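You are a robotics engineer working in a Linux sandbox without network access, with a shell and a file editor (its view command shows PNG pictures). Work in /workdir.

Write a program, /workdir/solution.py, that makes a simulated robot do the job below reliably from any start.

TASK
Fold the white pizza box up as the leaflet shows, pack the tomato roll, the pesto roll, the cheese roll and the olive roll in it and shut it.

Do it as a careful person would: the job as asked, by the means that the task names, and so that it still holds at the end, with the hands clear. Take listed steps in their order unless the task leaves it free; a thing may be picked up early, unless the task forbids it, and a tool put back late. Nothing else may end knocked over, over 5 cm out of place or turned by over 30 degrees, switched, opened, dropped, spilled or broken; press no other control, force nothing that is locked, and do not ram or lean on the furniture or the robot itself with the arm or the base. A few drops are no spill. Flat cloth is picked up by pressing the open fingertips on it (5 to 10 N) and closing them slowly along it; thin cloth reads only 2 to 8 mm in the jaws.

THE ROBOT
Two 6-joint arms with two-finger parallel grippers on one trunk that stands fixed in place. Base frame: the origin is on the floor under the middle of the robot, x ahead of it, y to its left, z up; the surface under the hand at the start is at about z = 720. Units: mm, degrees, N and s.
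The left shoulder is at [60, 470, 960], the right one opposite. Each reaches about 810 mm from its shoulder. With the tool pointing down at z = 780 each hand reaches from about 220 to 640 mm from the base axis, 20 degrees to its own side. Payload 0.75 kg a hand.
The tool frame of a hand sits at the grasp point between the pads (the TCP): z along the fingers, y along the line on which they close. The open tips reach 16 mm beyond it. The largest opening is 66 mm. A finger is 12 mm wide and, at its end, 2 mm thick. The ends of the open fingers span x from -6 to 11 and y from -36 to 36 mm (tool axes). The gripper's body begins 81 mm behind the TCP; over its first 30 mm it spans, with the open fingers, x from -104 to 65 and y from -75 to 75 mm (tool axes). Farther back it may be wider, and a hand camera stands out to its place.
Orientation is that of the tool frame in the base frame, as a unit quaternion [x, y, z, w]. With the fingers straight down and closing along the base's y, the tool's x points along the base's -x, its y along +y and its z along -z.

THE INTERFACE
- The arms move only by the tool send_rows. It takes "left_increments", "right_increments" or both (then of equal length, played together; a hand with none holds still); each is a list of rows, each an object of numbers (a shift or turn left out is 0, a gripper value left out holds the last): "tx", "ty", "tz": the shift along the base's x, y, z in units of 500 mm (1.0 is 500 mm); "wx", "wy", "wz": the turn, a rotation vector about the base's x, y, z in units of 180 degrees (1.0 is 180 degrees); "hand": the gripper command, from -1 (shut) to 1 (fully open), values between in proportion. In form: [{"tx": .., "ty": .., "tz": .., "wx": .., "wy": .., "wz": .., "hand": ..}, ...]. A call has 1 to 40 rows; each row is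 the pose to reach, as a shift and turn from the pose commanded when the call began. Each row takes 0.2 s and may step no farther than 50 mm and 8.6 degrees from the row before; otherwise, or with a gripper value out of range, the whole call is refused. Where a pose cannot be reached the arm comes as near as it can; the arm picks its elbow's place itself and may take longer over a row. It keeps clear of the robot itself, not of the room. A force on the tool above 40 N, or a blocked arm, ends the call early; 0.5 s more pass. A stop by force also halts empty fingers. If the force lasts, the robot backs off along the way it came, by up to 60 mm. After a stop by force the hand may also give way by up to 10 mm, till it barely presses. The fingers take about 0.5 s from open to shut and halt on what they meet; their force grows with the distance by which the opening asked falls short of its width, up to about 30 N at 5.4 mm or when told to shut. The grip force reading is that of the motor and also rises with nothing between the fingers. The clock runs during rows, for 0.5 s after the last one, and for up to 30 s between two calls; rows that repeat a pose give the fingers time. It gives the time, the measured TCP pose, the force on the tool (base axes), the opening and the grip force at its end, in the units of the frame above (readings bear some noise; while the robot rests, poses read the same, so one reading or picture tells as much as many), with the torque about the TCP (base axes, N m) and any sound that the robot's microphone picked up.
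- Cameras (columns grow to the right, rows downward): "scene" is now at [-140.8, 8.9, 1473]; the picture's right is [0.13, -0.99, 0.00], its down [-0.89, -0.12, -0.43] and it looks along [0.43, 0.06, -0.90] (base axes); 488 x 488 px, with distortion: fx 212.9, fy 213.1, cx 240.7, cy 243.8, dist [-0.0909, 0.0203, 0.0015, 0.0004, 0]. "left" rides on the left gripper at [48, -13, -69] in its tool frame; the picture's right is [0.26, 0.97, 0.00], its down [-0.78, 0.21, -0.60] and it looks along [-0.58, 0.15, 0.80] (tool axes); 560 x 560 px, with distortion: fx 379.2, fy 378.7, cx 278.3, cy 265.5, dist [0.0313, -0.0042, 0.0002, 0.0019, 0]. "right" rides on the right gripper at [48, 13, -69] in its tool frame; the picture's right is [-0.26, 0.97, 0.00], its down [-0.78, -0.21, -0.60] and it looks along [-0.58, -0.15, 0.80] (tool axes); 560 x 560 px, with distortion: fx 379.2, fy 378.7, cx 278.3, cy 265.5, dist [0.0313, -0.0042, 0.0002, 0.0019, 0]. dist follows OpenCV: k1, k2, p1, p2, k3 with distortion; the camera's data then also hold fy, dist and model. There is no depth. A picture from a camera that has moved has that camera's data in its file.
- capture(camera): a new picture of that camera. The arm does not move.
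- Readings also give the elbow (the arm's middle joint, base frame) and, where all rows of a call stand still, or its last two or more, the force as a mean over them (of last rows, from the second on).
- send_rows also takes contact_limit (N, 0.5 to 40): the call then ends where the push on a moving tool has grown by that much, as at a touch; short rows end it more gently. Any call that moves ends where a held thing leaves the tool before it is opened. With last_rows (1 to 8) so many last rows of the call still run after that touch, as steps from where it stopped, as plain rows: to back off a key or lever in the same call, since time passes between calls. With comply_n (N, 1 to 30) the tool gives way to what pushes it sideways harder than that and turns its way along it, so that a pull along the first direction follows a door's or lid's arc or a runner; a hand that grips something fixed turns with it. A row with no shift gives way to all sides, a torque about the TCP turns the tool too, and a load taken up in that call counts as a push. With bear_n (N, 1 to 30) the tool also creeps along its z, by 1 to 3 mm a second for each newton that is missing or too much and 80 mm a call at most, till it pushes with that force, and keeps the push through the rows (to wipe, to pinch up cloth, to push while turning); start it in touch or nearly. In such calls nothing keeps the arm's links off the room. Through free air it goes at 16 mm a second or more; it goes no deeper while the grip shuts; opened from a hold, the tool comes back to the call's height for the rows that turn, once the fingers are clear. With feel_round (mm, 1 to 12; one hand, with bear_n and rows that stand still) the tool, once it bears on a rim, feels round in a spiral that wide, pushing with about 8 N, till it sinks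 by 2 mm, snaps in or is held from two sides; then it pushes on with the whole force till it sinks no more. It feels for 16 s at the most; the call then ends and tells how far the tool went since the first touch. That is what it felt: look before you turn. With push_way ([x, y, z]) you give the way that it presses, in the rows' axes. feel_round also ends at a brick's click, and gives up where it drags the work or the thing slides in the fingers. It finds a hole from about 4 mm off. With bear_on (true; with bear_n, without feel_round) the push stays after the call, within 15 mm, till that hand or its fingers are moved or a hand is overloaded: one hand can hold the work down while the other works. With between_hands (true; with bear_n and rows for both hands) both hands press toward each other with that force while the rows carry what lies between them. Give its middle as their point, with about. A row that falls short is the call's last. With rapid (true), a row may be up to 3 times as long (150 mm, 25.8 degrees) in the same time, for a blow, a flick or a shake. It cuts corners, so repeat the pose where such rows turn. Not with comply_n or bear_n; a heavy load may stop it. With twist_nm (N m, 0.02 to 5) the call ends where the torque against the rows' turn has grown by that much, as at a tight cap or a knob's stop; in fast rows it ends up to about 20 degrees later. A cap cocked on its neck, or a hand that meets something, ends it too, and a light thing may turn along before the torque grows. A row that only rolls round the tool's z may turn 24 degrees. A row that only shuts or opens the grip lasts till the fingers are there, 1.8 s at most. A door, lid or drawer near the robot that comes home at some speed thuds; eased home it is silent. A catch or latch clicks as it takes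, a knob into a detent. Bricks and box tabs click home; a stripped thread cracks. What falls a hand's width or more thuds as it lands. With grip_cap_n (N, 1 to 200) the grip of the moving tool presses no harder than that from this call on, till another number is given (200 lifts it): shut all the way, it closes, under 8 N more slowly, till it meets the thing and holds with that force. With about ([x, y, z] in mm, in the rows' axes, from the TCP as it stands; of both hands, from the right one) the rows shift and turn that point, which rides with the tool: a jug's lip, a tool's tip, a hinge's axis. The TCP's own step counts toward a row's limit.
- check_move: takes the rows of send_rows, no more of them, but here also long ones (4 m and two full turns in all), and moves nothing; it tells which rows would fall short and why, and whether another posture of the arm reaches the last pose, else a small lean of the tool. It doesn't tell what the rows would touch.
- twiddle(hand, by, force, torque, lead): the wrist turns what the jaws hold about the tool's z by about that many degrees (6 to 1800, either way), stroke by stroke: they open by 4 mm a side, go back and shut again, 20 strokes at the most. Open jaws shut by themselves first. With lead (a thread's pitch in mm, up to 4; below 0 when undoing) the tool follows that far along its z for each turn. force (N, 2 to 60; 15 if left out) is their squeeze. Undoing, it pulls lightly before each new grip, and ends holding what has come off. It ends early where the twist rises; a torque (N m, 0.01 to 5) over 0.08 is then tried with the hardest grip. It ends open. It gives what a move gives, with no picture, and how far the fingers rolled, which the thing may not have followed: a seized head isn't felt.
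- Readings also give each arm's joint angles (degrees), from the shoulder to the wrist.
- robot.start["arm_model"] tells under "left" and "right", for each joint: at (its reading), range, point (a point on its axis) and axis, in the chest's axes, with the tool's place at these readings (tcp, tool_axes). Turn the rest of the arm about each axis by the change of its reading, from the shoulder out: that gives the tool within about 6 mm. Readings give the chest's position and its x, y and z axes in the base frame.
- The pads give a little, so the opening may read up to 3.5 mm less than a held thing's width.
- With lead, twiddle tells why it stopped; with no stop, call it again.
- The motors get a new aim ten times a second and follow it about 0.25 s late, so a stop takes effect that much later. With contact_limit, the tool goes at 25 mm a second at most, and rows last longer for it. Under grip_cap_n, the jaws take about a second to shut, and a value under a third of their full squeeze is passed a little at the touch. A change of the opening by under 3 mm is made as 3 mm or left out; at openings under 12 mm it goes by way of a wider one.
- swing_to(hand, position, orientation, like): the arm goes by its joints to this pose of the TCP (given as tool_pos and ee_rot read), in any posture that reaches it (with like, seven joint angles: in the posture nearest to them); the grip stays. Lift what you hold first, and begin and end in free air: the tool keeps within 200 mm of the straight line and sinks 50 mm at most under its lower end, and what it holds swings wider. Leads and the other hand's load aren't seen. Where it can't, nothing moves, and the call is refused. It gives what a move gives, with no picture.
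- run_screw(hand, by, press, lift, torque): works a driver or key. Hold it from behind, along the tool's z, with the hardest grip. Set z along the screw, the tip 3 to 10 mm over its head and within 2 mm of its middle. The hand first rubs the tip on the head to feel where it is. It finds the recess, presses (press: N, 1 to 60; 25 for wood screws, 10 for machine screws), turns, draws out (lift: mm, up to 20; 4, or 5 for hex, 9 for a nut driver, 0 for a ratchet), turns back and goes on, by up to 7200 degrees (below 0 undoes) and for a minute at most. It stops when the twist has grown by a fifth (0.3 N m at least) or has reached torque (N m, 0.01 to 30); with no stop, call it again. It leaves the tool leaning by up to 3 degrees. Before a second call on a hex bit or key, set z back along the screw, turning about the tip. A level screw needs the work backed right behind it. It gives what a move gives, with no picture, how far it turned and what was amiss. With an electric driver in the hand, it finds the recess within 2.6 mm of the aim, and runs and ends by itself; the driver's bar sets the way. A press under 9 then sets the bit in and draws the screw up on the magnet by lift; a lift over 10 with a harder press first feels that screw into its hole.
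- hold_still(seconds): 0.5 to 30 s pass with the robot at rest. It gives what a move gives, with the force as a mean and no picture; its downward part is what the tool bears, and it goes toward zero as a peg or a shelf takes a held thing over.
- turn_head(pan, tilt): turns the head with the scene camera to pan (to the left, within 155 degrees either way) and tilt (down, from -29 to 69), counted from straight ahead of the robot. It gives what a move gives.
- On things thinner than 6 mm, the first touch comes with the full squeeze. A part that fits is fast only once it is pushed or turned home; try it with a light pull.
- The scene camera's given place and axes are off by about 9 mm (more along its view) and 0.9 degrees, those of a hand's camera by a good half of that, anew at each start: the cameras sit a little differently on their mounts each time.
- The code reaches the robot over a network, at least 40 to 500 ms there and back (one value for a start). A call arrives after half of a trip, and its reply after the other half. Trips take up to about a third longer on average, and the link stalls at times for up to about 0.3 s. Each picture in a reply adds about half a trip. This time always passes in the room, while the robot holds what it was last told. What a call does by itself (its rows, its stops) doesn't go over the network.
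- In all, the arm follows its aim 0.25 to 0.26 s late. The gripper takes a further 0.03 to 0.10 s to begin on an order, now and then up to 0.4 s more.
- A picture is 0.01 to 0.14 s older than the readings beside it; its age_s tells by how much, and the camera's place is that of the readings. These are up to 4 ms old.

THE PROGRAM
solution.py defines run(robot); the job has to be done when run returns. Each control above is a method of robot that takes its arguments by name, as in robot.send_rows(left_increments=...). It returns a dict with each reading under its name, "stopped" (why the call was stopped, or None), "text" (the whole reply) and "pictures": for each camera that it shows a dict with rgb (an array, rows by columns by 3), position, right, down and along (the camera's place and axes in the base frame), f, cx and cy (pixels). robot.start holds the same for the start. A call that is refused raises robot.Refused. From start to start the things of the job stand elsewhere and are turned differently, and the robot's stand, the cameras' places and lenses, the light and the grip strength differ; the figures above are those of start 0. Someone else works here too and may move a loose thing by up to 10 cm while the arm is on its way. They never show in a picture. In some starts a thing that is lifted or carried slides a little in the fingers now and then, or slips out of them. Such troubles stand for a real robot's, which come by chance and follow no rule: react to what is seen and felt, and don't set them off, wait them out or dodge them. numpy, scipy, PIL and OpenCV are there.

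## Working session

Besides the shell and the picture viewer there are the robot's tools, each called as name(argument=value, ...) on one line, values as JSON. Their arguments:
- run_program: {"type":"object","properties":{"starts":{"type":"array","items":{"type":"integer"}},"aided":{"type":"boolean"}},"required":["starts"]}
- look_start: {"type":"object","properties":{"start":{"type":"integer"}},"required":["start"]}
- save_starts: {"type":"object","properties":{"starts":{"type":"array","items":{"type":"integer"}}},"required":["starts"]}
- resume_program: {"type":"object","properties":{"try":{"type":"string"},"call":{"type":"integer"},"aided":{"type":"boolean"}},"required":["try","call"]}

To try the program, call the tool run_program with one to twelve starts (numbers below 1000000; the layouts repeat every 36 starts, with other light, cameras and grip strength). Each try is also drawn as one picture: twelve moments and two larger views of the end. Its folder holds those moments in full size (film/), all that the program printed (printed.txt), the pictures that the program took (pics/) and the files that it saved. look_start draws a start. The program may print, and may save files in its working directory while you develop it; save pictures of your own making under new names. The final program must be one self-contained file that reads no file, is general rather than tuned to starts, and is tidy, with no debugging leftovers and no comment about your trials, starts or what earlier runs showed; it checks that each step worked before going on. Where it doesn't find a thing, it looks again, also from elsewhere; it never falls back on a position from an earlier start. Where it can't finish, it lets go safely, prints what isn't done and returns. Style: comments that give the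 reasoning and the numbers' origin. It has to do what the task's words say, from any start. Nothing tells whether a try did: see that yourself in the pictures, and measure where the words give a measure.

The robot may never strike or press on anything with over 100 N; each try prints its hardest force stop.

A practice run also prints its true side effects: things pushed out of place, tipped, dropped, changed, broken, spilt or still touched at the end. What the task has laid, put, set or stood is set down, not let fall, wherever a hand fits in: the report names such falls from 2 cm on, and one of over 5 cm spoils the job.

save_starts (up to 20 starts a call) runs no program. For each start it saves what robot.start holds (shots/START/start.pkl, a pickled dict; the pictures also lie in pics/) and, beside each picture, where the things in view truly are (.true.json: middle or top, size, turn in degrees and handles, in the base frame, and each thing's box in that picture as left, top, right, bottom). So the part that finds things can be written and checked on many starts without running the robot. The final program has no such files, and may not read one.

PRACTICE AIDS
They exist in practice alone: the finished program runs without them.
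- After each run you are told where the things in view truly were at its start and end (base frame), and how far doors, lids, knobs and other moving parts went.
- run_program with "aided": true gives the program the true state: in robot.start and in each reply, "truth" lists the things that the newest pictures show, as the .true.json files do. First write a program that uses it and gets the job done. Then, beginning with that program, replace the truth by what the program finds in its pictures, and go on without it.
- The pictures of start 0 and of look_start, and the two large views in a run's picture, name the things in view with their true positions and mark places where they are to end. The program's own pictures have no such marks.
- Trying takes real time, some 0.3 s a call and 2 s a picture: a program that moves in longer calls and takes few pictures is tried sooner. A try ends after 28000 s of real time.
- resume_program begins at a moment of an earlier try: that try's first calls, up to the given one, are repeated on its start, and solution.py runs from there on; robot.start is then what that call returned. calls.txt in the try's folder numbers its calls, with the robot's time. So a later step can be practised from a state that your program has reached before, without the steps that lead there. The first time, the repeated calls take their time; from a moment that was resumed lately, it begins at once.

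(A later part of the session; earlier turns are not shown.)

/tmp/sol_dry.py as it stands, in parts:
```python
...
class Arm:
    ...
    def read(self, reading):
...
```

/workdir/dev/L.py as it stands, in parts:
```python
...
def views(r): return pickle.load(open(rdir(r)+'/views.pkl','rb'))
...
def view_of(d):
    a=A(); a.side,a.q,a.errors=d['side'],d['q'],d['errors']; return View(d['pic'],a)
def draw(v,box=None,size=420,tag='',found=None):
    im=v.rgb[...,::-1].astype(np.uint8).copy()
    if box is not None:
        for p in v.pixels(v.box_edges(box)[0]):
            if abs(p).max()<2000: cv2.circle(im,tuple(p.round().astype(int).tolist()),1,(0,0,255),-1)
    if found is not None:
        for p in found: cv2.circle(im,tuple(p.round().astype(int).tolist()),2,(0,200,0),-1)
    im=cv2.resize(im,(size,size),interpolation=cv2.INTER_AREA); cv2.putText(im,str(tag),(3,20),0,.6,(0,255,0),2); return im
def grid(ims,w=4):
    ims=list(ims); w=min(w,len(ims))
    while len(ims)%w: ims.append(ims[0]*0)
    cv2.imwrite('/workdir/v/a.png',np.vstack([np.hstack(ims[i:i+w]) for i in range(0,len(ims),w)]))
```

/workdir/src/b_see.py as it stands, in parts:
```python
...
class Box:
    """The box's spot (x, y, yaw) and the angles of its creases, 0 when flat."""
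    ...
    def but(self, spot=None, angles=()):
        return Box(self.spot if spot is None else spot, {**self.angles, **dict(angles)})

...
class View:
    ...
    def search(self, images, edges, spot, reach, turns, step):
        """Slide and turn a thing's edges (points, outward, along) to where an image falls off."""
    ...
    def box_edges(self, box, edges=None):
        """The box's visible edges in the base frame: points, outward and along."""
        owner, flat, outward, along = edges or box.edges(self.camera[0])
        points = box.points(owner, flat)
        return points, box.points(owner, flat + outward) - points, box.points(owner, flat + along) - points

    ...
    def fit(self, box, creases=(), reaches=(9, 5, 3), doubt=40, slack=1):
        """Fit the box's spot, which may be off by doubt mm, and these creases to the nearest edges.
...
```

```bash
cd /workdir && cat src/e_job.py
```

```text
# ----------------------------------------------------------------------------------- the job

# To start a flap: mm behind its crease, degrees of tilt off the table, and the grip in N.
NIPS = ((12, 0.7, 15), (12, 0.3, 17), (10, 1.0, 13))
SHUT = {'back wall': 90, 'lid': 90, 'lid flap': 90}
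SPRUNG = {'back wall': 53, 'lid': 55, 'lid flap': 50}  # how the creases rest if the lid won't hold
SLOTS = ((40, 38), (-40, 38), (40, -32), (-40, -32))  # (u, v) of the rolls in the box


class Job(Bench):
    """The folds. A crease springs back to three fifths of its deepest bend, 88 degrees at most."""

    def fold(self, name, enough, work, stroke, *creases):
        """Repeat a stroke until the crease is seen to rest at enough degrees."""
        for self.attempt in range(8):
            if self.box.angles[name] >= enough * (1 - 0.015 * self.attempt):
                return
            with suppress(Astray):
                self.slide(self.spot_for(work))
                stroke(name)
            self.look(self.left, name, *creases)
        if self.box.angles[name] < 0.85 * enough:
            raise GiveUp(f'the {name} does not stay folded')

    def expect(self, name, angle):
        self.box = self.box.but(angles={name: angle})

    def astride(self, name, way, tilt, out, height, gap, tip):
        """The hand across a crease on the table, tilted inward, with its inner (-1) or outer (1)
        fingertip so far out from the crease and so high over the table."""
        (origin, axes), (sense, along, lean) = self.box.crease(name), way
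        return at(origin + axes @ [out, along, height - CARD / 2],
                  axes @ rx(lean) @ ry(-tilt) @ rz(-90 * sense) @ DOWN, tip * sense * gap)

    def nip(self, name):
        """Start a flat flap: one finger stands behind its crease, the other takes it by its cut
        edge, and the hand rocks up on the first."""
        arm, angle, top = self.left, self.box.angles[name], 32
        # Both fingers hold by friction alone, so a repeat tries another balance between them.
        behind, clear, squeeze = NIPS[self.attempt % len(NIPS)]
        force = 20  # the joints' friction reads as up to 25 N more, and the robot stops at 40
        width, down = ray(angle) @ [PANELS[name].width, CARD / 2], -force * UP
        behind = min(behind, WIDE - width - 5)
        held, gap, shut = width + behind, min(WIDE, width + behind + 7), width - 5

        def standing(way, tilt, out, gap):
            return self.astride(name, way, tilt, out, CARD, gap, -1)

        def tip(which):
            origin, axes = self.box.crease(name)
            return (arm.tip(which * way[0]) - origin) @ axes

        def rock(tilts):
            return {arm: [(standing(way, tilt, out, held), shut, down) for tilt in tilts]}

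        way = arm.choose(product((1, -1), (0, -15, -30, 30), [0]),
                         lambda w: [arm.above(standing(w, 0, -behind, gap), 24)]
                         + [standing(w, tilt, -behind, held) for tilt in np.linspace(0, top, 8)],
                         lambda w: abs(w[1]) / 15)
        self.land(arm, lambda: standing(way, 0, -behind, gap), gap, force)
        # Rocking onto the outer finger shows at what tilt both of them bear.
        out, _, inner_height = tip(-1)
        self.go(arm, self.astride(name, way, -6, out + gap - 0.3, 0, gap, 1), push=down, degrees=3, rest=1)
        level = np.clip(np.degrees((tip(1)[2] - inner_height) / gap), -4.5, -1)
        # That finger would stick on the table, so it closes in a little above it. But its rounded
        # tip gets a full hold on the cut edge only when it has gone right down again.
        self.go(arm, standing(way, level + clear, out, gap), push=down, degrees=3, rest=1)
        self.go(arm, standing(way, level + clear, out, held), opening=shut, grip_cap_n=8, push=down, rest=4)
        out, held = tip(-1)[0], arm.gap
        self.play(rock([level - 0.7] * (3 if angle < 4 else 0) + [*span(level + clear, 2, 1.8)]))
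        self.play(rock(span(2, top, 1.8)), grip_cap_n=squeeze)  # now the inner finger bears the whole push
        self.wait(2)
        gaps = np.linspace(arm.gap, min(WIDE, arm.gap + 12), 5)[1:]
        self.play({arm: [(standing(way, top, out, g), g, part * down)
                         for g, part in zip(gaps, (0.5, 0.2, 0, 0))]})
        self.go(arm, moved(arm.goal, 8 * UP), moved(arm.goal, 70 * UP), mm=12, free=True)

    def sweep(self, name):
        """Get one finger under a started side and push it right over, to 158 degrees."""
        arm, start, width, goal = self.left, self.box.angles[name], PANELS[name].width, 158
        side = np.sign(PANELS[name].crease[0])

        def pose(way, angle, shift=(0, 0)):
            if angle <= 90:  # the finger's inner face bears on the flap's edge
                point = ray(angle) @ [width, CARD / 2], np.clip(width * ray(angle)[1] - 14, 4, width - 11.5)
            else:  # and then its end on the flap's face
                point = (width - 13) * ray(angle) + CARD / 2 * ray(angle - 90) + [0, CARD / 2]
            return self.astride(name, way, np.interp(angle, [90, 160], [-6, -8]), *np.add(point, shift), gap(angle), 1)

        def gap(angle):
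            return np.interp(angle, [30, 90], [56, 40])

        def waypoint(angle, share=1):
            out, up = (np.interp(angle, [start, start + 25, 100, 140], [0, 2, 4, 8]) * ray(angle + 90)
                       - np.interp(angle, [40, 60, 80, 110, 130], [2, 1, 4, 4, 0]) * ray(angle))
            return pose(way, angle), gap(angle), share * self.box.crease(name)[1] @ [out, 0, up]

        # The side pushes back with up to 15 N. The nearer to the holding hand that push passes,
        # the less it turns the blank.
        self.hold(self.right, np.clip(-2 * self.box.spot[2] - 30 * side, -60, 40 - 32 * side), -135, force=16)
        way = arm.choose(product((1, -1), side * np.arange(-65, 11, 15), -side * np.array([0, 12, 24])),
                         lambda w: [pose(w, a) for a in np.linspace(start, goal, 8)],
                         lambda w: side * w[1] / 2 + abs(w[2]) / 6)
        self.hover(arm, lambda: pose(way, start, (8, 75)), gap(start))
        self.go(arm, pose(way, start, (8, 0)), free=True)
        self.go(arm, pose(way, start), push=waypoint(start)[2], mm=4)
        self.play({arm: [waypoint(angle) for angle in span(start, goal, 5)]})
        self.wait(14)  # the crease creeps while it is held
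        self.play({arm: [waypoint(angle, (angle - 112) / (goal - 112)) for angle in span(goal, 112, 11)]})
        self.go(arm, pose(way, 90, (12, 3)), pose(way, 90, (12, 67)), mm=12, free=True)
        self.expect(name, 86)

    def bend(self, name, grip, goal, aims, away=None):
        """Pinch a raised flap grip mm from its crease and turn it to goal degrees and back.

        The hand comes from away, or else from the flap's end; aim is its angle to that end.
        """
        arm, start, rest = self.left, self.box.angles[name], min(88, 0.6 * goal)

        def pose(way, angle):
            (sense, aim), (origin, axes) = way, self.box.crease(name)
            axes = axes @ ry(-angle)
            if away is not None:
                aim *= np.sign(away @ axes[:, 1])
            return at(origin + grip * axes[:, 0], axes @ rz(aim) @ [[0, 0, -1], [-sense, 0, 0], [0, sense, 0]])

        def back(way, angle):
            return -50 * pose(way, angle)[1][:, 2] if away is None else away

        way = arm.choose(product((1, -1), aims),
                         lambda w: [moved(pose(w, start), back(w, start))]
                         + [pose(w, angle) for angle in np.linspace(start, goal, 12)]
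                         + [moved(pose(w, rest), back(w, rest))], lambda w: abs(w[1] - aims[0]) / 2)
        self.pinch(arm, lambda: pose(way, start), back(way, start))
        self.go(arm, *(pose(way, angle) for angle in span(start, goal, 6)), mm=30, rest=1)
        self.wait(6)
        self.go(arm, *(pose(way, angle) for angle in span(goal, rest, 6)), mm=30)
        self.grip(arm, 22, rest=1)
        self.go(arm, moved(arm.goal, back(way, rest)), free=True)
        self.expect(name, rest)

    def get_ready(self):
        self.survey()
        for arm in self.arms:
            self.calibrate(arm)
            self.park(arm)
        self.find_table_edge()

    def board_reach(self):
        """How far the board reaches from its middle along y."""
        return 100 * abs(ray(self.board[2])).sum()

    def make_room(self):
        self.look_at_board()
        if self.board[1] + self.board_reach() > BOARD_LIMIT + 10:
            x = max(np.clip(self.board[0], 380, 405), self.edge + 100)
            self.slide_board(np.array([x, BOARD_LIMIT - self.board_reach()]))
        self.park(self.right)

    def raise_sides(self):
        self.look(self.left)
        for side in ('far', 'near'):
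            name = side + ' side'
            self.fold(name, 10, 'start ' + name, self.nip)
            # The deep fold bends the ears back a little, where they meet the front and back walls.
            self.fold(name, 83, name, self.sweep, side + ' front ear', side + ' back ear')
            self.withdraw(self.right)

    def turn_in_ears(self):
        def stroke(name):
            # The right hand holds the far corner of the inner wall for the near ears, and so on.
            self.hold(self.right, 70 if 'near' in name else -55, -175, 30)
            self.bend(name, 42, 158, (90, 80, 100, 70, 110), 65 * UP)

        for side, end in product(('near', 'far'), ('front', 'back')):
            self.fold(f'{side} {end} ear', 82, 'ears', stroke)
        self.withdraw(self.right)

    def start_inner_wall(self):
        self.fold('inner wall', 11, 'ears', self.nip)
        self.slide(self.spot_for('front wall'))
        self.park(self.left)
        self.calibrate(self.right)  # now that the box is near it

    def roll_front(self):
        """Lift the front wall from below, roll it over the ears and pinch it together."""
        arm, bent = self.right, self.box.angles['inner wall']

        def face(wall, top, inner, distance):
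            return outer_face(-1, (51.1, 6.9, distance), (wall, top, inner))

        def press(wall, top, inner, distance, gap, force, below=0):
            return face(wall, top, inner, distance) - [0, below], 40, gap, force * ray(90 - wall - top - inner)

        def straddle(top, inner, distance, height, push):
            """The rear finger on the inner wall, the front one against the front wall."""
            point = face(90, top, inner, distance)
            return point, bearing(point - [-95.5, height]), np.hypot(*(point - [-95.5, height])), push

        edge = face(0, 0, bent, 49.5)
        under = min(edge[1] - 3, 9)
        # Each step: the rear fingertip's (v, z), the lean, the opening and the push along (v, z).
        lift = [(edge - [12, under], 40, 0, (0, 0)), (edge - [-4, under], 40, 0, (0, 0))]
        lift += [press(wall, 6, bent + 10, 47, 0, 1, share * under)
                 for wall, share in ((8, 1), (16, 1), (25, 0.9), (35, 0.7), (45, 0.4))]
        # Pressing near the creases bends the wall top first, and the inner wall only after it.
        lift += [press(58, 6, bent + 10, 36, 0, 1), press(72, 6, bent + 8, 24, 5, 1.5),
                 press(82, 5, bent + 4, 14, 10, 2), press(89, 5, bent + 3, 10, 15, 3),
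                 press(90, 25, bent + 12, 10, 20, 6), press(90, 50, bent + 12, 10, 25, 6),
                 press(90, 70, bent + 10, 10, 30, 7), press(90, 88, bent, 10, 34, 10)]
        tuck = [straddle(90, 25, 16, 27, (1, -5)), straddle(94, 35, 24, 25, (1, -4)),
                straddle(95, 46, 32, 21, (0, -3)), straddle(95, 54, 40, 14, (0, -3)),
                ((-65, 6), 0, 30.5, (0, -2))]

        def waypoints(way, steps):
            spin, side_lean = way
            return [(self.across(point, spin, lean, side_lean * max(0, 1 - lean / 46), gap), gap,
                     rz(self.box.spot[2]) @ [0, *push]) for point, lean, gap, push in steps]

        self.hold(self.left, 0, 65)
        way = arm.choose(product((0, 180), (0, 10, 20)),
                         lambda w: [waypoint[0] for waypoint in waypoints(w, lift + tuck)], lambda w: w[1] / 3)
        self.hover(arm, lambda: moved(waypoints(way, lift)[0][0], 70 * UP), 0)
        self.go(arm, waypoints(way, lift)[0][0], free=True)
        self.trace(arm, waypoints(way, lift[1:]))
        self.wait(4)
        self.trace(arm, waypoints(way, tuck))
        for gap, height in ((26, 6), (20, 6.5), (14, 7), (0, 8)):
            middle = -95.5 + max(gap, 10) / 2, height
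            self.go(arm, self.across(middle, way[0], 0, way[1]), opening=gap, rest=2)
        self.box = self.box.but(angles={'front wall': 90, 'wall top': 87, 'inner wall': 93})
        return way

    def seat_front(self, way):
        """Work the inner wall's tabs into their slots, from a pinch low on the double wall."""
        arm = self.right
        for cap in (6, 2.5):
            self.grip(arm, 0, cap, rest=5)
        for cap in (200, 5):
            self.grip(arm, 0, cap, rest=3)
            for lean in (-3, -6, 0):
                self.go(arm, self.across((-90.5, 8), way[0], lean, way[1]), push=-4 * UP, rest=2)
        self.grip(arm, 18, rest=3)
        self.rise(arm)
        spin = arm.choose((90, -90), lambda k: [self.across((-87, 55), k)])
        self.land(arm, lambda: self.across((-87, 55), spin), 60, 4)
        for force in (10, 18):
            self.go(arm, self.across((-87, 53), spin), push=-force * UP, rest=2)
        self.rise(arm, 50)

    def lock_front(self):
        """The tabs click as they take."""
        self.clicks = 0
        way = self.roll_front()
        for _ in range(4):
            self.seat_front(way)
            if self.clicks:
                break
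            self.pinch(self.right, lambda: self.across((-90.5, 8), way[0], 0, way[1]), 70 * UP)
        self.rise(self.left)
        self.park(self.right)
        self.look(self.left, 'front wall')
        if self.box.angles['front wall'] < 82:
            raise GiveUp('the front wall does not lock')

    def lift_lid(self, name):
        """Get under the lid's started flap and raise the back wall, which then rests a third up."""
        arm, bent = self.left, self.box.angles['lid flap']
        start = self.box.angles[name]

        def face(wall, lid, flap, distance):
            return outer_face(1, (51, 178, distance), (wall, lid, flap))

        edge = face(start, 0, bent, 41.5)
        under = min(edge[1] - 3, 9)
        steps = [(edge + [12, -under], 40), (edge + [-5, -under], 40)]
        steps += [(face(wall, min(wall, 8), bent + 2, distance) - [0, share * under], np.interp(wall, [10, 50], [40, 55]))
                  for wall, share, distance in ((4, 1, 38), (10, 1, 38), (18, 1, 38), (28, 0.8, 38), (38, 0.5, 38),
                                                (48, 0.2, 34), (58, 0, 26), (68, 0, 14), (78, 0, 1), (86, 0, 1), (92, 0, 1))
                  if wall > start]

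        def poses(spin):
            return [self.across(point, spin, -lean) for point, lean in steps]

        self.take_front()
        spin = arm.choose((0, 180), poses)
        self.hover(arm, lambda: moved(poses(spin)[0], 70 * UP), 0)
        self.go(arm, poses(spin)[0], free=True)
        self.go(arm, poses(spin)[1], mm=5)
        self.go(arm, *poses(spin)[2:], mm=12)
        self.wait(6)
        self.go(arm, *(moved(arm.goal, rz(self.box.spot[2]) @ [0, v, z]) for v, z in ((60, 10), (130, 5), (170, 5))))
        self.expect(name, 34)

    def raise_back(self):
        self.fold('lid flap', 10, 'front wall', self.nip)
        self.fold('back wall', 24, 'back wall', self.lift_lid, 'lid', 'lid flap')

    def fold_lid_flaps(self):
        def wing(name):
            self.take_front()
            self.bend(name, 33, 164, (60, 65), 75 * self.box.crease('lid flap')[1][:, 0])

        def flap(name):
            self.take_front()
            self.look(self.left, name, 'back wall')
            self.bend(name, 16, 130, (0, 15, -15, 30, -30))

        for name in ('far wing', 'near wing'):
            self.fold(name, 84, name, wing)
        self.fold('lid flap', 70, 'rolls', flap)
        self.park(self.left)
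        self.withdraw(self.right)

    def rolls_in(self, view, spot, reach, height):
        """The middle of the underside of each roll that lies on a surface of this height."""
        def surface(top):
            on_board, in_box = ((abs((top[:2] - where[:2]) @ rz(where[2])[:2, :2]) < BOARD_HALF).all()
                                for where in (self.board, self.box.spot))
            return BOARD_HEIGHT if on_board else CARD if in_box else 0

        tops = find_rolls(view, place(spot, [0, 0, height + ROLL_HEIGHT]), reach)
        return [top - ROLL_HEIGHT * UP for _, top in tops if surface(top) == height]

    def packed_rolls(self):
        self.look(self.right)
        return self.rolls_in(self.shoot(self.right), self.box.spot, 150, CARD)

    def loose_rolls(self):
        """The rolls on the table, else those on the board; sought farther afield if there are none."""
        def found(view, spot, reach):
            return self.rolls_in(view, spot, reach, 0) + self.rolls_in(view, spot, reach, BOARD_HEIGHT)

        rolls = found(self.look_at_board(), self.board, 260)
        for spot in (self.board, (self.board + self.box.spot) / 2):
            for view in self.views(self.right, place(spot, [0, 0, 0]), 0 if rolls else 3):
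                rolls = rolls or found(view, spot, 320)
        return rolls

    def move_roll(self, source, slot, others):
        """Carry a roll to (u, v) in the box, past the other rolls; tells if it was set down."""
        arm, target = self.right, place(self.box.spot, [*slot, CARD + 1])
        rim = np.array([[*ROLL_RADIUS * ray(k), ROLL_HEIGHT] for k in range(0, 360, 15)])
        solid = np.vstack([self.box.cloud(1), board_edges(self.board)[0] + BOARD_HEIGHT / 2 * UP]
                          + [other + rim for other in others])
        solid = solid[solid[:, 2] > TABLE + CARD + 3]

        def around(point, heading, lean, height=0):
            """The hand round a roll, its lower corner 3.5 mm above the roll's underside."""
            axes = rz(arm.heading(point) + heading) @ ry(-lean) @ DOWN
            sink = 8.5 - 6 * ray(lean)[1]
            return at(point + (12 + height) * UP + axes[:, 2] * sink / ray(lean)[0], axes)

        @cache
        def cramp(end, heading, lean):
            """How awkward a grasp is at the source (0) or the target (1), and how near to things."""
            position, axes = pose = around((source, target)[end], heading, lean)
            apart = solid - (position + OPEN_HAND @ axes.T)[:, None]
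            room = np.hypot(*apart[apart[..., 2] > -2][:, :2].T).min(initial=12)
            return arm.strain([pose, moved(pose, 65 * UP)]) + abs(heading) / 10 + (12 - room) ** 2

        # The hand keeps its lean on the way, so that the roll stays level.
        spins = range(-150, 151, 10)
        heading, lean = min(product(range(-90, 91, 10), range(0, 36, 5)),
                            key=lambda w: cramp(1, *w) + min(cramp(0, k, w[1]) for k in spins) + w[1] / 3)
        over_box = around(target, heading, lean, 62)
        spin = arm.choose(spins, lambda k: line(around(source, k, lean, 54), over_box, 40, 15),
                          lambda k: cramp(0, k, lean))
        self.move_to(arm, around(source, spin, lean, 65))
        near = [top for _, top in find_rolls(self.shoot(arm), source + ROLL_HEIGHT * UP, 60)
                if np.hypot(*(top - source)[:2]) < 25]
        if not near:
            raise Astray
        source = near[0] - ROLL_HEIGHT * UP
        self.go(arm, around(source, spin, lean, 24), free=True)
        self.go(arm, around(source, spin, lean), mm=8, free=True)
        # Dough keeps a dent from 7 N on, and the grip overshoots a little as it touches.
        self.grip(arm, 0, 3.5, rest=6)
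        carry = ((around(source, spin, lean, TABLE + 66 - source[2]), 15), (over_box, 20),
                 (around(target, heading, lean, 12), 15), (around(target, heading, lean), 4))
        for pose, mm in carry:
            if arm.gap > ROLL_RADIUS * 1.5:
                self.go(arm, pose, mm=mm, free=mm > 4, carrying=True, grip_cap_n=5)
        set_down = arm.gap > ROLL_RADIUS * 1.5
        self.grip(arm, 62, 3.5)
        self.rise(arm)
        return set_down

    def pack(self):
        set_down, tries = [], 0  # (u, v) of the rolls that were set down in the box

        def in_box(roll):
            return ((roll - place(self.box.spot, [0, 0, 0])) @ rz(self.box.spot[2]))[:2]

        for _ in range(12):
            packed = self.packed_rolls()
            # A roll that has slipped and fallen into the box is taken up again and set down.
            packed.sort(key=lambda roll: -min((np.hypot(*(in_box(roll) - spot)) for spot in set_down), default=0))
            tries = tries + 1 if len(packed) > len(set_down) else 0
            if tries > 2:
                set_down = list(map(in_box, packed))
            fallen = len(packed) > len(set_down)
            rolls = packed if fallen else (self.loose_rolls() if len(packed) < len(ROLLS) else [])
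            if not rolls:
                break
            others = packed[1:] if fallen else packed + rolls[1:]

            def crowding(slot):
                return sum(max(0, 66 - np.hypot(*(in_box(roll) - slot))) for roll in others)

            slot = min((np.add(slot, shift) for slot in SLOTS for shift in product((0, -10, 10), repeat=2)),
                       key=crowding)
            with suppress(Astray):
                if self.move_roll(rolls[0], slot, others):
                    set_down.append(slot)
        if len(packed) < len(ROLLS):
            raise GiveUp(f'only {len(packed)} of the rolls are in the box')

    def close_lid(self):
        """The left hand pushes the lid over; the right one holds the box, then guides the flap in."""
        left, right, start, lead = self.left, self.right, self.box.angles['back wall'], 0

        def face(angle, distance):  # the back wall takes the first 90 degrees, the lid the rest
            return outer_face(1, (51, distance), (min(angle, 90), max(angle - 90, 0)))

        def brace(angle):
            """One finger presses the lid near its crease, the other backs the back wall."""
            v, z = [95.5, 35] - face(angle, 50)
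            return face(angle, 50) + [0, lead], bearing([v, -z]), np.hypot(v, z)

        def pushing(spin, point, lean, gap):
            return self.across(point, spin, -lean, gap=-gap), gap, NO_PUSH

        def horn(point, corner=-1):
            """The right hand with the upper (1) or lower (-1) corner of its fingers' ends at (v, z)."""
            return self.across(point - corner * 6 * ray(42), horn_spin, 42)

        def on_flap(angle, flap):
            """On the flap's outside, 25 mm from its crease or else just over the front wall."""
            root, point = (outer_face(1, (51, 178, d), (90, angle - 90, flap)) for d in (1, 25))
            return horn(point + (root - point) * max(0, 67 - point[1]) / (root[1] - point[1]), 1)

        def lower(angle, guided=False):
            """The soft wrist trails by up to 10 mm under the creases' load, so it is led by that."""
            nonlocal lead
            self.play({left: [pushing(spin, *brace(angle))],
                       **({right: [(on_flap(min(angle, 171), 101), 40, NO_PUSH)]} if guided else {})})
            miss = TABLE + face(angle, 50)[1] - left.tip(-ray(spin)[0])[2]
            lead = np.clip(lead + 0.7 * miss, -14, 3)

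        steps = [(face(start, 166) + 25 * ray(start - 90) + [25, 0], 50, 0),
                 (face(start, 166) + 8 * ray(start - 90), 50, 0), (face(start + 8, 166), 50, 0)]
        steps += [(face(angle, distance), lean, gap) for angle, distance, lean, gap in (
            (52, 166, 50, 0), (62, 160, 50, 0), (72, 150, 50, 0), (84, 135, 50, 0), (96, 118, 50, 0),
            (108, 95, 50, 20), (120, 72, 48, 40), (132, 56, 45, 58), (144, 50, 42, 62), (155, 50, 38, 62))
            if angle > start + 8]
        horn_spin = right.choose((90, -90), lambda k: [self.across((-86, z), k, 42) for z in (58, 110)])
        self.land(right, lambda: horn([-91, 54]), 40, 8)
        spin = left.choose((0, 180), lambda k: [pushing(k, *step)[0] for step in steps + [brace(180)]])
        first, behind = pushing(spin, *steps[0])[0], rz(self.box.spot[2]) @ [0, 30, 0]
        self.move_to(left, moved(first, behind + 130 * UP), 0)
        self.go(left, moved(first, behind + 10 * UP), first, free=True)
        self.trace(left, [pushing(spin, *step) for step in steps[1:]], mm=10)
        self.go(right, horn([-97, 62]), horn([-135, 76]), mm=10)
        for angle in (156, 158, 160, 160):
            lower(angle)
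        # The flap rests short of a right angle, and needs 7 degrees more than one to clear the wall.
        flaps = np.linspace(self.box.angles['lid flap'] - 30, 101, 8)
        self.go(right, moved(on_flap(160, flaps[0]), -0.6 * behind), free=True)
        self.go(right, *(on_flap(160, flap) for flap in flaps), mm=6)
        for angle in (160, 162, 164, 166, 168, 170, 172, 173):
            lower(angle, True)
        self.go(right, horn([-115, 66]), mm=8)
        for angle in (175, 177, 179):
            lower(angle)
        self.go(right, horn([-115, 82]), horn([-74, 74]), mm=12)
        self.go(right, horn([-74, 53]), mm=4)
        self.go(right, right.goal, push=-8 * UP, rest=2)
        self.wait(10)
        # The hands leave on ways that would also clear a lid that springs up again.
        self.box = self.box.but(angles=SPRUNG)
        self.rise(left, 110)
        self.park(left)
        self.go(right, horn([-80, 66]), horn([-150, 110]), mm=6)
        self.park(right)

    def shut(self):
        for _ in range(4):
            with suppress(Astray):
                self.slide(self.spot_for('rolls'))
                self.look(self.left, 'back wall', 'lid', 'lid flap')
                self.close_lid()
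                self.look(self.left, 'lid', 'back wall', 'lid flap', or_else=SHUT)
            if self.box.angles['back wall'] + self.box.angles['lid'] > 175:
                return
        raise GiveUp('the lid does not stay shut')

    def put_board_back(self):
        if self.board_home is None:
            return
        clear = self.board_home[1] + self.board_reach() + 130
        if self.box.spot[1] < clear:
            self.slide(np.array([self.box.spot[0], clear + 10, self.box.spot[2]]))
        self.park(self.left)
        self.slide_board(self.board_home)

    def steps(self):
        return (self.get_ready, self.make_room, self.raise_sides, self.turn_in_ears, self.start_inner_wall,
                self.lock_front, self.raise_back, self.fold_lid_flaps, self.pack, self.shut, self.put_board_back)


def run(robot):
    job = Job(robot)
    try:
        for step in job.steps():
            step()
        print('The box is folded, packed and shut.')
    except (GiveUp, Astray, robot.Refused) as reason:
        print(f'Not done, from "{step.__name__.replace("_", " ")}" on: {reason}')
    for arm in job.arms:
        with suppress(GiveUp, robot.Refused):
            job.withdraw(arm)
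```

```bash
cd /workdir && cat dev/rig.py dev/L.py dev/mk dev/sub.py; ls runs | tail -12; ls runs/083_start45; cat runs/083_start45/printed.txt | head -80
```

```text
# ===== dev harness
import pickle,os,sys,glob,time,traceback
np.set_printoptions(precision=1,suppress=True,linewidth=200)
DRY=os.getcwd()=='/tmp/dry'
TRUE={'near side':'left side','far side':'right side','near front ear':'left front ear','far front ear':'right front ear','near back ear':'left back ear','far back ear':'right back ear','near wing':'left lid wing','far wing':'right lid wing'}
SHORT={n:''.join(w[0] for w in n.split()).upper() for n in PANELS if n!='floor'}; SHORT.update({'far wing':'FWG','near wing':'NWG'})
class Spy:
    def __init__(s,robot,n=0):
        s.r=robot; s.start=robot.start; s.Refused=robot.Refused; s.n=n; s.T={}; s.now={}; s.note(robot.start); s.views=[]; s.clock=0; s.calls=[]
    def note(s,r):
        s.last=r; s.clock=r.get('clock',getattr(s,'clock',0))
        if 'truth' in r:
            t=r['truth']; t=t['things'] if isinstance(t,dict) else t
            s.now={x['name'].replace('white pizza box','').strip():x for x in t}; s.T.update(s.now)
    def __getattr__(s,k):
        f=getattr(s.r,k)
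        def g(**kw):
            r=f(**kw); s.n+=1; s.note(r)
            s.calls.append((s.n,k,sys._getframe(1).f_code.co_name,[x.name for x in traceback.extract_stack()][-7:-1],{a:b for a,b in r.items() if a not in('pictures','truth')},{a:(t.get('now'),t.get('centre'),t.get('yaw')) for a,t in s.now.items()}))
            snd=[l for l in r['text'].split('\n') if 'heard' in l or 'approached as far' in l]
            if snd or r['stopped']: print('  !',s.n,[x.name for x in traceback.extract_stack() if x.name not in('send','play','go','g','<module>')][-2:],(r['stopped'] or '')[:60],[l[:60] for l in snd])
            return r
        return g
    def angles(s): return {n:s.now[TRUE.get(n,n)]['now'] for n in SHORT if TRUE.get(n,n) in s.now and 'now' in s.now[TRUE.get(n,n)]}
    def state(s):
        b=s.now.get('')
        return (f"{b['centre'][:2]} y{b['yaw']:.0f} " if b else '')+' '.join(f'{SHORT[n]}{a:.0f}' for n,a in s.angles().items() if abs(a)>.5)
def watch(cls,name,after):
    f=getattr(cls,name)
    def g(self,*a,**k):
        r=f(self,*a,**k); after(self,r,*a); return r
    g.__name__=name; setattr(cls,name,g)
def _shot(job,view,arm):
    s=job.robot; s.views.append(dict(n=s.n,side=arm.side,q=arm.q.copy(),errors=arm.errors.copy(),spot=job.box.spot,angles=job.box.angles,board=job.board,truth=s.now,pic=s.last['pictures'][arm.side],why=[x.name for x in traceback.extract_stack()][-6:-2]))
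def _look(job,r,arm,*creases):
    s=job.robot; A=s.angles(); b=s.now.get(''); d=job.box.spot-[*b['centre'][:2],b['yaw']] if b else job.box.spot
    print(f" {s.n}look{arm.side[0]} {d.round().astype(int)}",*[f"{SHORT[n]}{job.box.angles[n]:.0f}/{A.get(n,np.nan):.0f}" for n in creases],end=';')
    if not DRY: save(job)
def _op(name):
    def f(job,r,*a):
        s=job.robot; F=[np.linalg.norm(c[4][h+'_contact_force']) for c in s.calls[-14:] if name in c[3] and 'left_contact_force' in c[4] for h in ('left','right')]
        m=[c[5].get(TRUE.get(a[0],a[0]),[0])[0] or 0 for c in s.calls[-9:]] if a and isinstance(a[0],str) else []
        print(f' {name}'+(f'(F{max(F):.0f}'+(f' max{max(m):.0f}' if m else '')+')' if F else ''),end='')
    return f
watch(Bench,'shoot',_shot); watch(Bench,'look',_look)
watch(Bench,'calibrate',lambda job,r,arm:print(f' {job.robot.n}cal',arm.errors[:6],job.box.spot,end=';'))
watch(Bench,'find_table_edge',lambda job,r:print(' edge',job.edge,end=';'))
watch(Bench,'look_at_board',lambda job,r:print(f' {job.robot.n}board',job.board.round(),job.robot.now.get('serving board',{}).get('centre','')[:2],end=';'))
for _n in ('nip','sweep','bend','roll_front','seat_front','lift_lid','move_roll','close_lid'): watch(Job,_n,_op(_n))
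for _n in ('drag_box','carry_by_side','survey'): watch(Bench,_n,_op(_n))
def save(job):
    s=job.robot; job.robot=None
    state=dict(job.__dict__,arms=None,**{a.side:dict({k:v for k,v in a.__dict__.items() if k!='other'},lens={k:v for k,v in a.lens.__dict__.items() if k in('lens','open')}) for a in job.arms},box=(job.box.spot,job.box.angles))
    job.robot=s; pickle.dump(state,open(f'ck_{s.n}.pkl','wb'))
def load(robot,run,n):
    job=Job.__new__(Job); st=pickle.load(open(glob.glob(f'/workdir/runs/{run}*')[0]+f'/ck_{n}.pkl','rb')); job.__dict__=st
    for h in ('left','right'): a=Arm.__new__(Arm); a.__dict__=st[h]; setattr(job,h,a)
    for h in ('left','right'):
        a=st[h]; v=View.__new__(View)
        if hasattr(a,'lens'): v.__dict__=a.lens
        else:
            V=[d for d in pickle.load(open(glob.glob(f'/workdir/runs/064_start{run.split("start")[1]}')[0]+'/views.pkl','rb')) if d['side']==h][:7]; v=View(V[0]['pic'],a)
            for d in V: v.open|=View(d['pic'],a).open
            c,ax=camera_of(V[0]['pic']); p,t=forward(h,V[0]['q']); a.mount=t.T@(c-p),t.T@ax
        a.lens=v
    job.arms=job.left,job.right; job.left.other,job.right.other=job.right,job.left; job.box=Box(*st['box']); job.robot=Spy(robot,n); return job
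def drive(job,steps):
    s=job.robot
    try:
        for step in steps:
            job.stage=step.__name__; step(); job.done=step.__name__; save(job); print(f'\n== {step.__name__} ck{s.n} t{s.clock:.0f} {s.state() if VERBOSE else ""}')
        for arm in job.arms: job.withdraw(arm)
        print('END',s.state())
    except Exception as e:
        print('\nFAILED',s.n,repr(e),[f'{x.name}:{x.lineno}' for x in traceback.extract_tb(e.__traceback__)][1:],s.state())
    finally:
        if not DRY: pickle.dump(s.views,open('views.pkl','wb')); pickle.dump(s.calls,open('calls.pkl','wb'))
VERBOSE=True
def run(robot):
    job=load(robot,*RESUME) if RESUME else Job(Spy(robot))
    steps=list(job.steps()); names=[f.__name__ for f in steps]
    first=0 if not RESUME else names.index(job.stage)+(job.stage==job.done) if job.stage in names else 2
    drive(job,steps[first:names.index(LAST)+1 if LAST else None])
import glob,pickle,sys,os
for _f in sorted(glob.glob('/workdir/src/*.py')): exec(compile(open(_f).read(),_f,'exec'))
np.set_printoptions(precision=1,suppress=True,linewidth=200)
TRUE={'near side':'left side','far side':'right side','near front ear':'left front ear','far front ear':'right front ear','near back ear':'left back ear','far back ear':'right back ear','near wing':'left lid wing','far wing':'right lid wing'}
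def rdir(r): 
    a,_,b=r.partition(':'); return sorted(glob.glob(f'/workdir/runs/{a}_start{b or "*"}'))[0]
def views(r): return pickle.load(open(rdir(r)+'/views.pkl','rb'))
def calls(r): return pickle.load(open(rdir(r)+'/calls.pkl','rb'))
class A: pass
def view_of(d):
    a=A(); a.side,a.q,a.errors=d['side'],d['q'],d['errors']; return View(d['pic'],a)
def draw(v,box=None,size=420,tag='',found=None):
    im=v.rgb[...,::-1].astype(np.uint8).copy()
    if box is not None:
        for p in v.pixels(v.box_edges(box)[0]):
            if abs(p).max()<2000: cv2.circle(im,tuple(p.round().astype(int).tolist()),1,(0,0,255),-1)
    if found is not None:
        for p in found: cv2.circle(im,tuple(p.round().astype(int).tolist()),2,(0,200,0),-1)
    im=cv2.resize(im,(size,size),interpolation=cv2.INTER_AREA); cv2.putText(im,str(tag),(3,20),0,.6,(0,255,0),2); return im
def grid(ims,w=4):
    ims=list(ims); w=min(w,len(ims))
    while len(ims)%w: ims.append(ims[0]*0)
    cv2.imwrite('/workdir/v/a.png',np.vstack([np.hstack(ims[i:i+w]) for i in range(0,len(ims),w)]))
#!/bin/bash
# mk [last step|-] [run call] : dev build ; mk final
cd /workdir
if [ "$1" = final ]; then cat src/*.py > solution.py; python3 -m py_compile solution.py; exit; fi
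cat src/*.py dev/rig.py > solution.py
[ -n "$X" ] && cat dev/$X.py >> solution.py
[ -z "$1" -o "$1" = - ] && echo "LAST=None" >> solution.py || echo "LAST='$1'" >> solution.py
[ -z "$2" ] && echo "RESUME=None" >> solution.py || echo "RESUME=('$2',$3)" >> solution.py
python3 -m py_compile solution.py
def sub(f,a,b):
    f='/workdir/src/'+{'a':'a_arm','b':'b_see','c':'c_food','d':'d_bench','e':'e_job'}[f]+'.py'
    s=open(f).read(); assert s.count(a)==1,(f,a,s.count(a)); open(f,'w').write(s.replace(a,b))
def cut(f,a,b,new):
    "replace from a up to (not including) b"
    f='/workdir/src/'+{'a':'a_arm','b':'b_see','c':'c_food','d':'d_bench','e':'e_job'}[f]+'.py'
    s=open(f).read(); assert s.count(a)==1,(f,a,s.count(a)); i=s.index(a); j=s.index(b,i); open(f,'w').write(s[:i]+new+s[j:])
075_start111
076_start111
077_start127
078_start127
079_start127
080_start127
081_start127
082_start127
083_start111
083_start26
083_start40
083_start45
calls.pkl
calls.txt
ck_34.pkl
ck_51.pkl
ck_68.pkl
film
film.png
pics
printed.txt
solution.py
views.pkl
 survey 17cal [-0.   0.3 -0.2 -1.3  1.3 -6.1] [445.9 224.1  -0.8]; 34lookl [-2  4  0]; 51lookl [-1  4  0]; 68lookl [-1  4  0];
FAILED 68 GiveUp('the right camera does not show the box clearly') ['get_ready:1356', 'g:1766', 'calibrate:999'] [447.0, 220.0] y-1 
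```

```bash
cd /workdir && cat > /tmp/t1.py <<'E'
exec(open('/workdir/dev/L.py').read())
V=views('083:45')
print(len(V),[(d['n'],d['side']) for d in V])
R=[d for d in V if d['side']=='right'][:7]
ims=[]
box0=Box(R[0]['spot'])
for d in R:
    v=view_of(d); box=box0
    spot = v.search([v.white], v.box_edges(box), box.spot, 130, range(-16, 17, 2), 8)
    b,(points,pixels,normals),counts=v.fit(box.but(spot[1]),(),(20,10,5,3),3,15)
    print(d['n'],d['q'],round(spot[0],2),spot[1],b.spot,counts.sum(1))
    ims.append(draw(v,b,tag=d['n'],found=pixels))
grid(ims)
E
python3 /tmp/t1.py
```

```text
31 [(5, 'left'), (7, 'left'), (9, 'left'), (11, 'left'), (13, 'left'), (15, 'left'), (17, 'left'), (20, 'right'), (22, 'right'), (24, 'right'), (26, 'right'), (28, 'right'), (30, 'right'), (32, 'right'), (34, 'left'), (37, 'right'), (39, 'right'), (41, 'right'), (43, 'right'), (45, 'right'), (47, 'right'), (49, 'right'), (51, 'left'), (53, 'right'), (56, 'right'), (58, 'right'), (60, 'right'), (62, 'right'), (64, 'right'), (66, 'right'), (68, 'left')]
20 [65.  35.7 84.7 -4.1 34.6  7.6] 0.31 [475.9 350.1  -2.8] [476.1 350.1  -2.7] [116 410]
22 [ 47.4  41.3  74.1  22.9  48.  -55.5] 0.2 [515.9 350.1  -0.8] [515.7 350.3  -1.1] [ 89 413]
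24 [64.1 50.5 43.5 -0.5 75.7  3.8] 0.42 [451.9 350.1  -4.8] [452.  350.1  -4.7] [ 93 298]
26 [ 51.   39.1  55.2   6.6  77.7 -40.2] 0.41 [451.9 326.1 -10.8] [452.4 326.1 -10.3] [ 57 373]
28 [ 91.5  35.8  69.2 -24.2  64.3  69.6] 0.36 [411.9 230.1  -2.8] [412.3 229.8  -2.3] [208 219]
30 [65.7 34.4 61.2 -0.9 72.9  5.6] 0.44 [467.9 318.1  -8.8] [468.  317.8  -8.4] [115 307]
32 [66.8 23.  99.8 -4.2 32.4  9.6] 0.42 [459.9 294.1  -6.8] [459.9 293.7  -6.6] [152 383]
```

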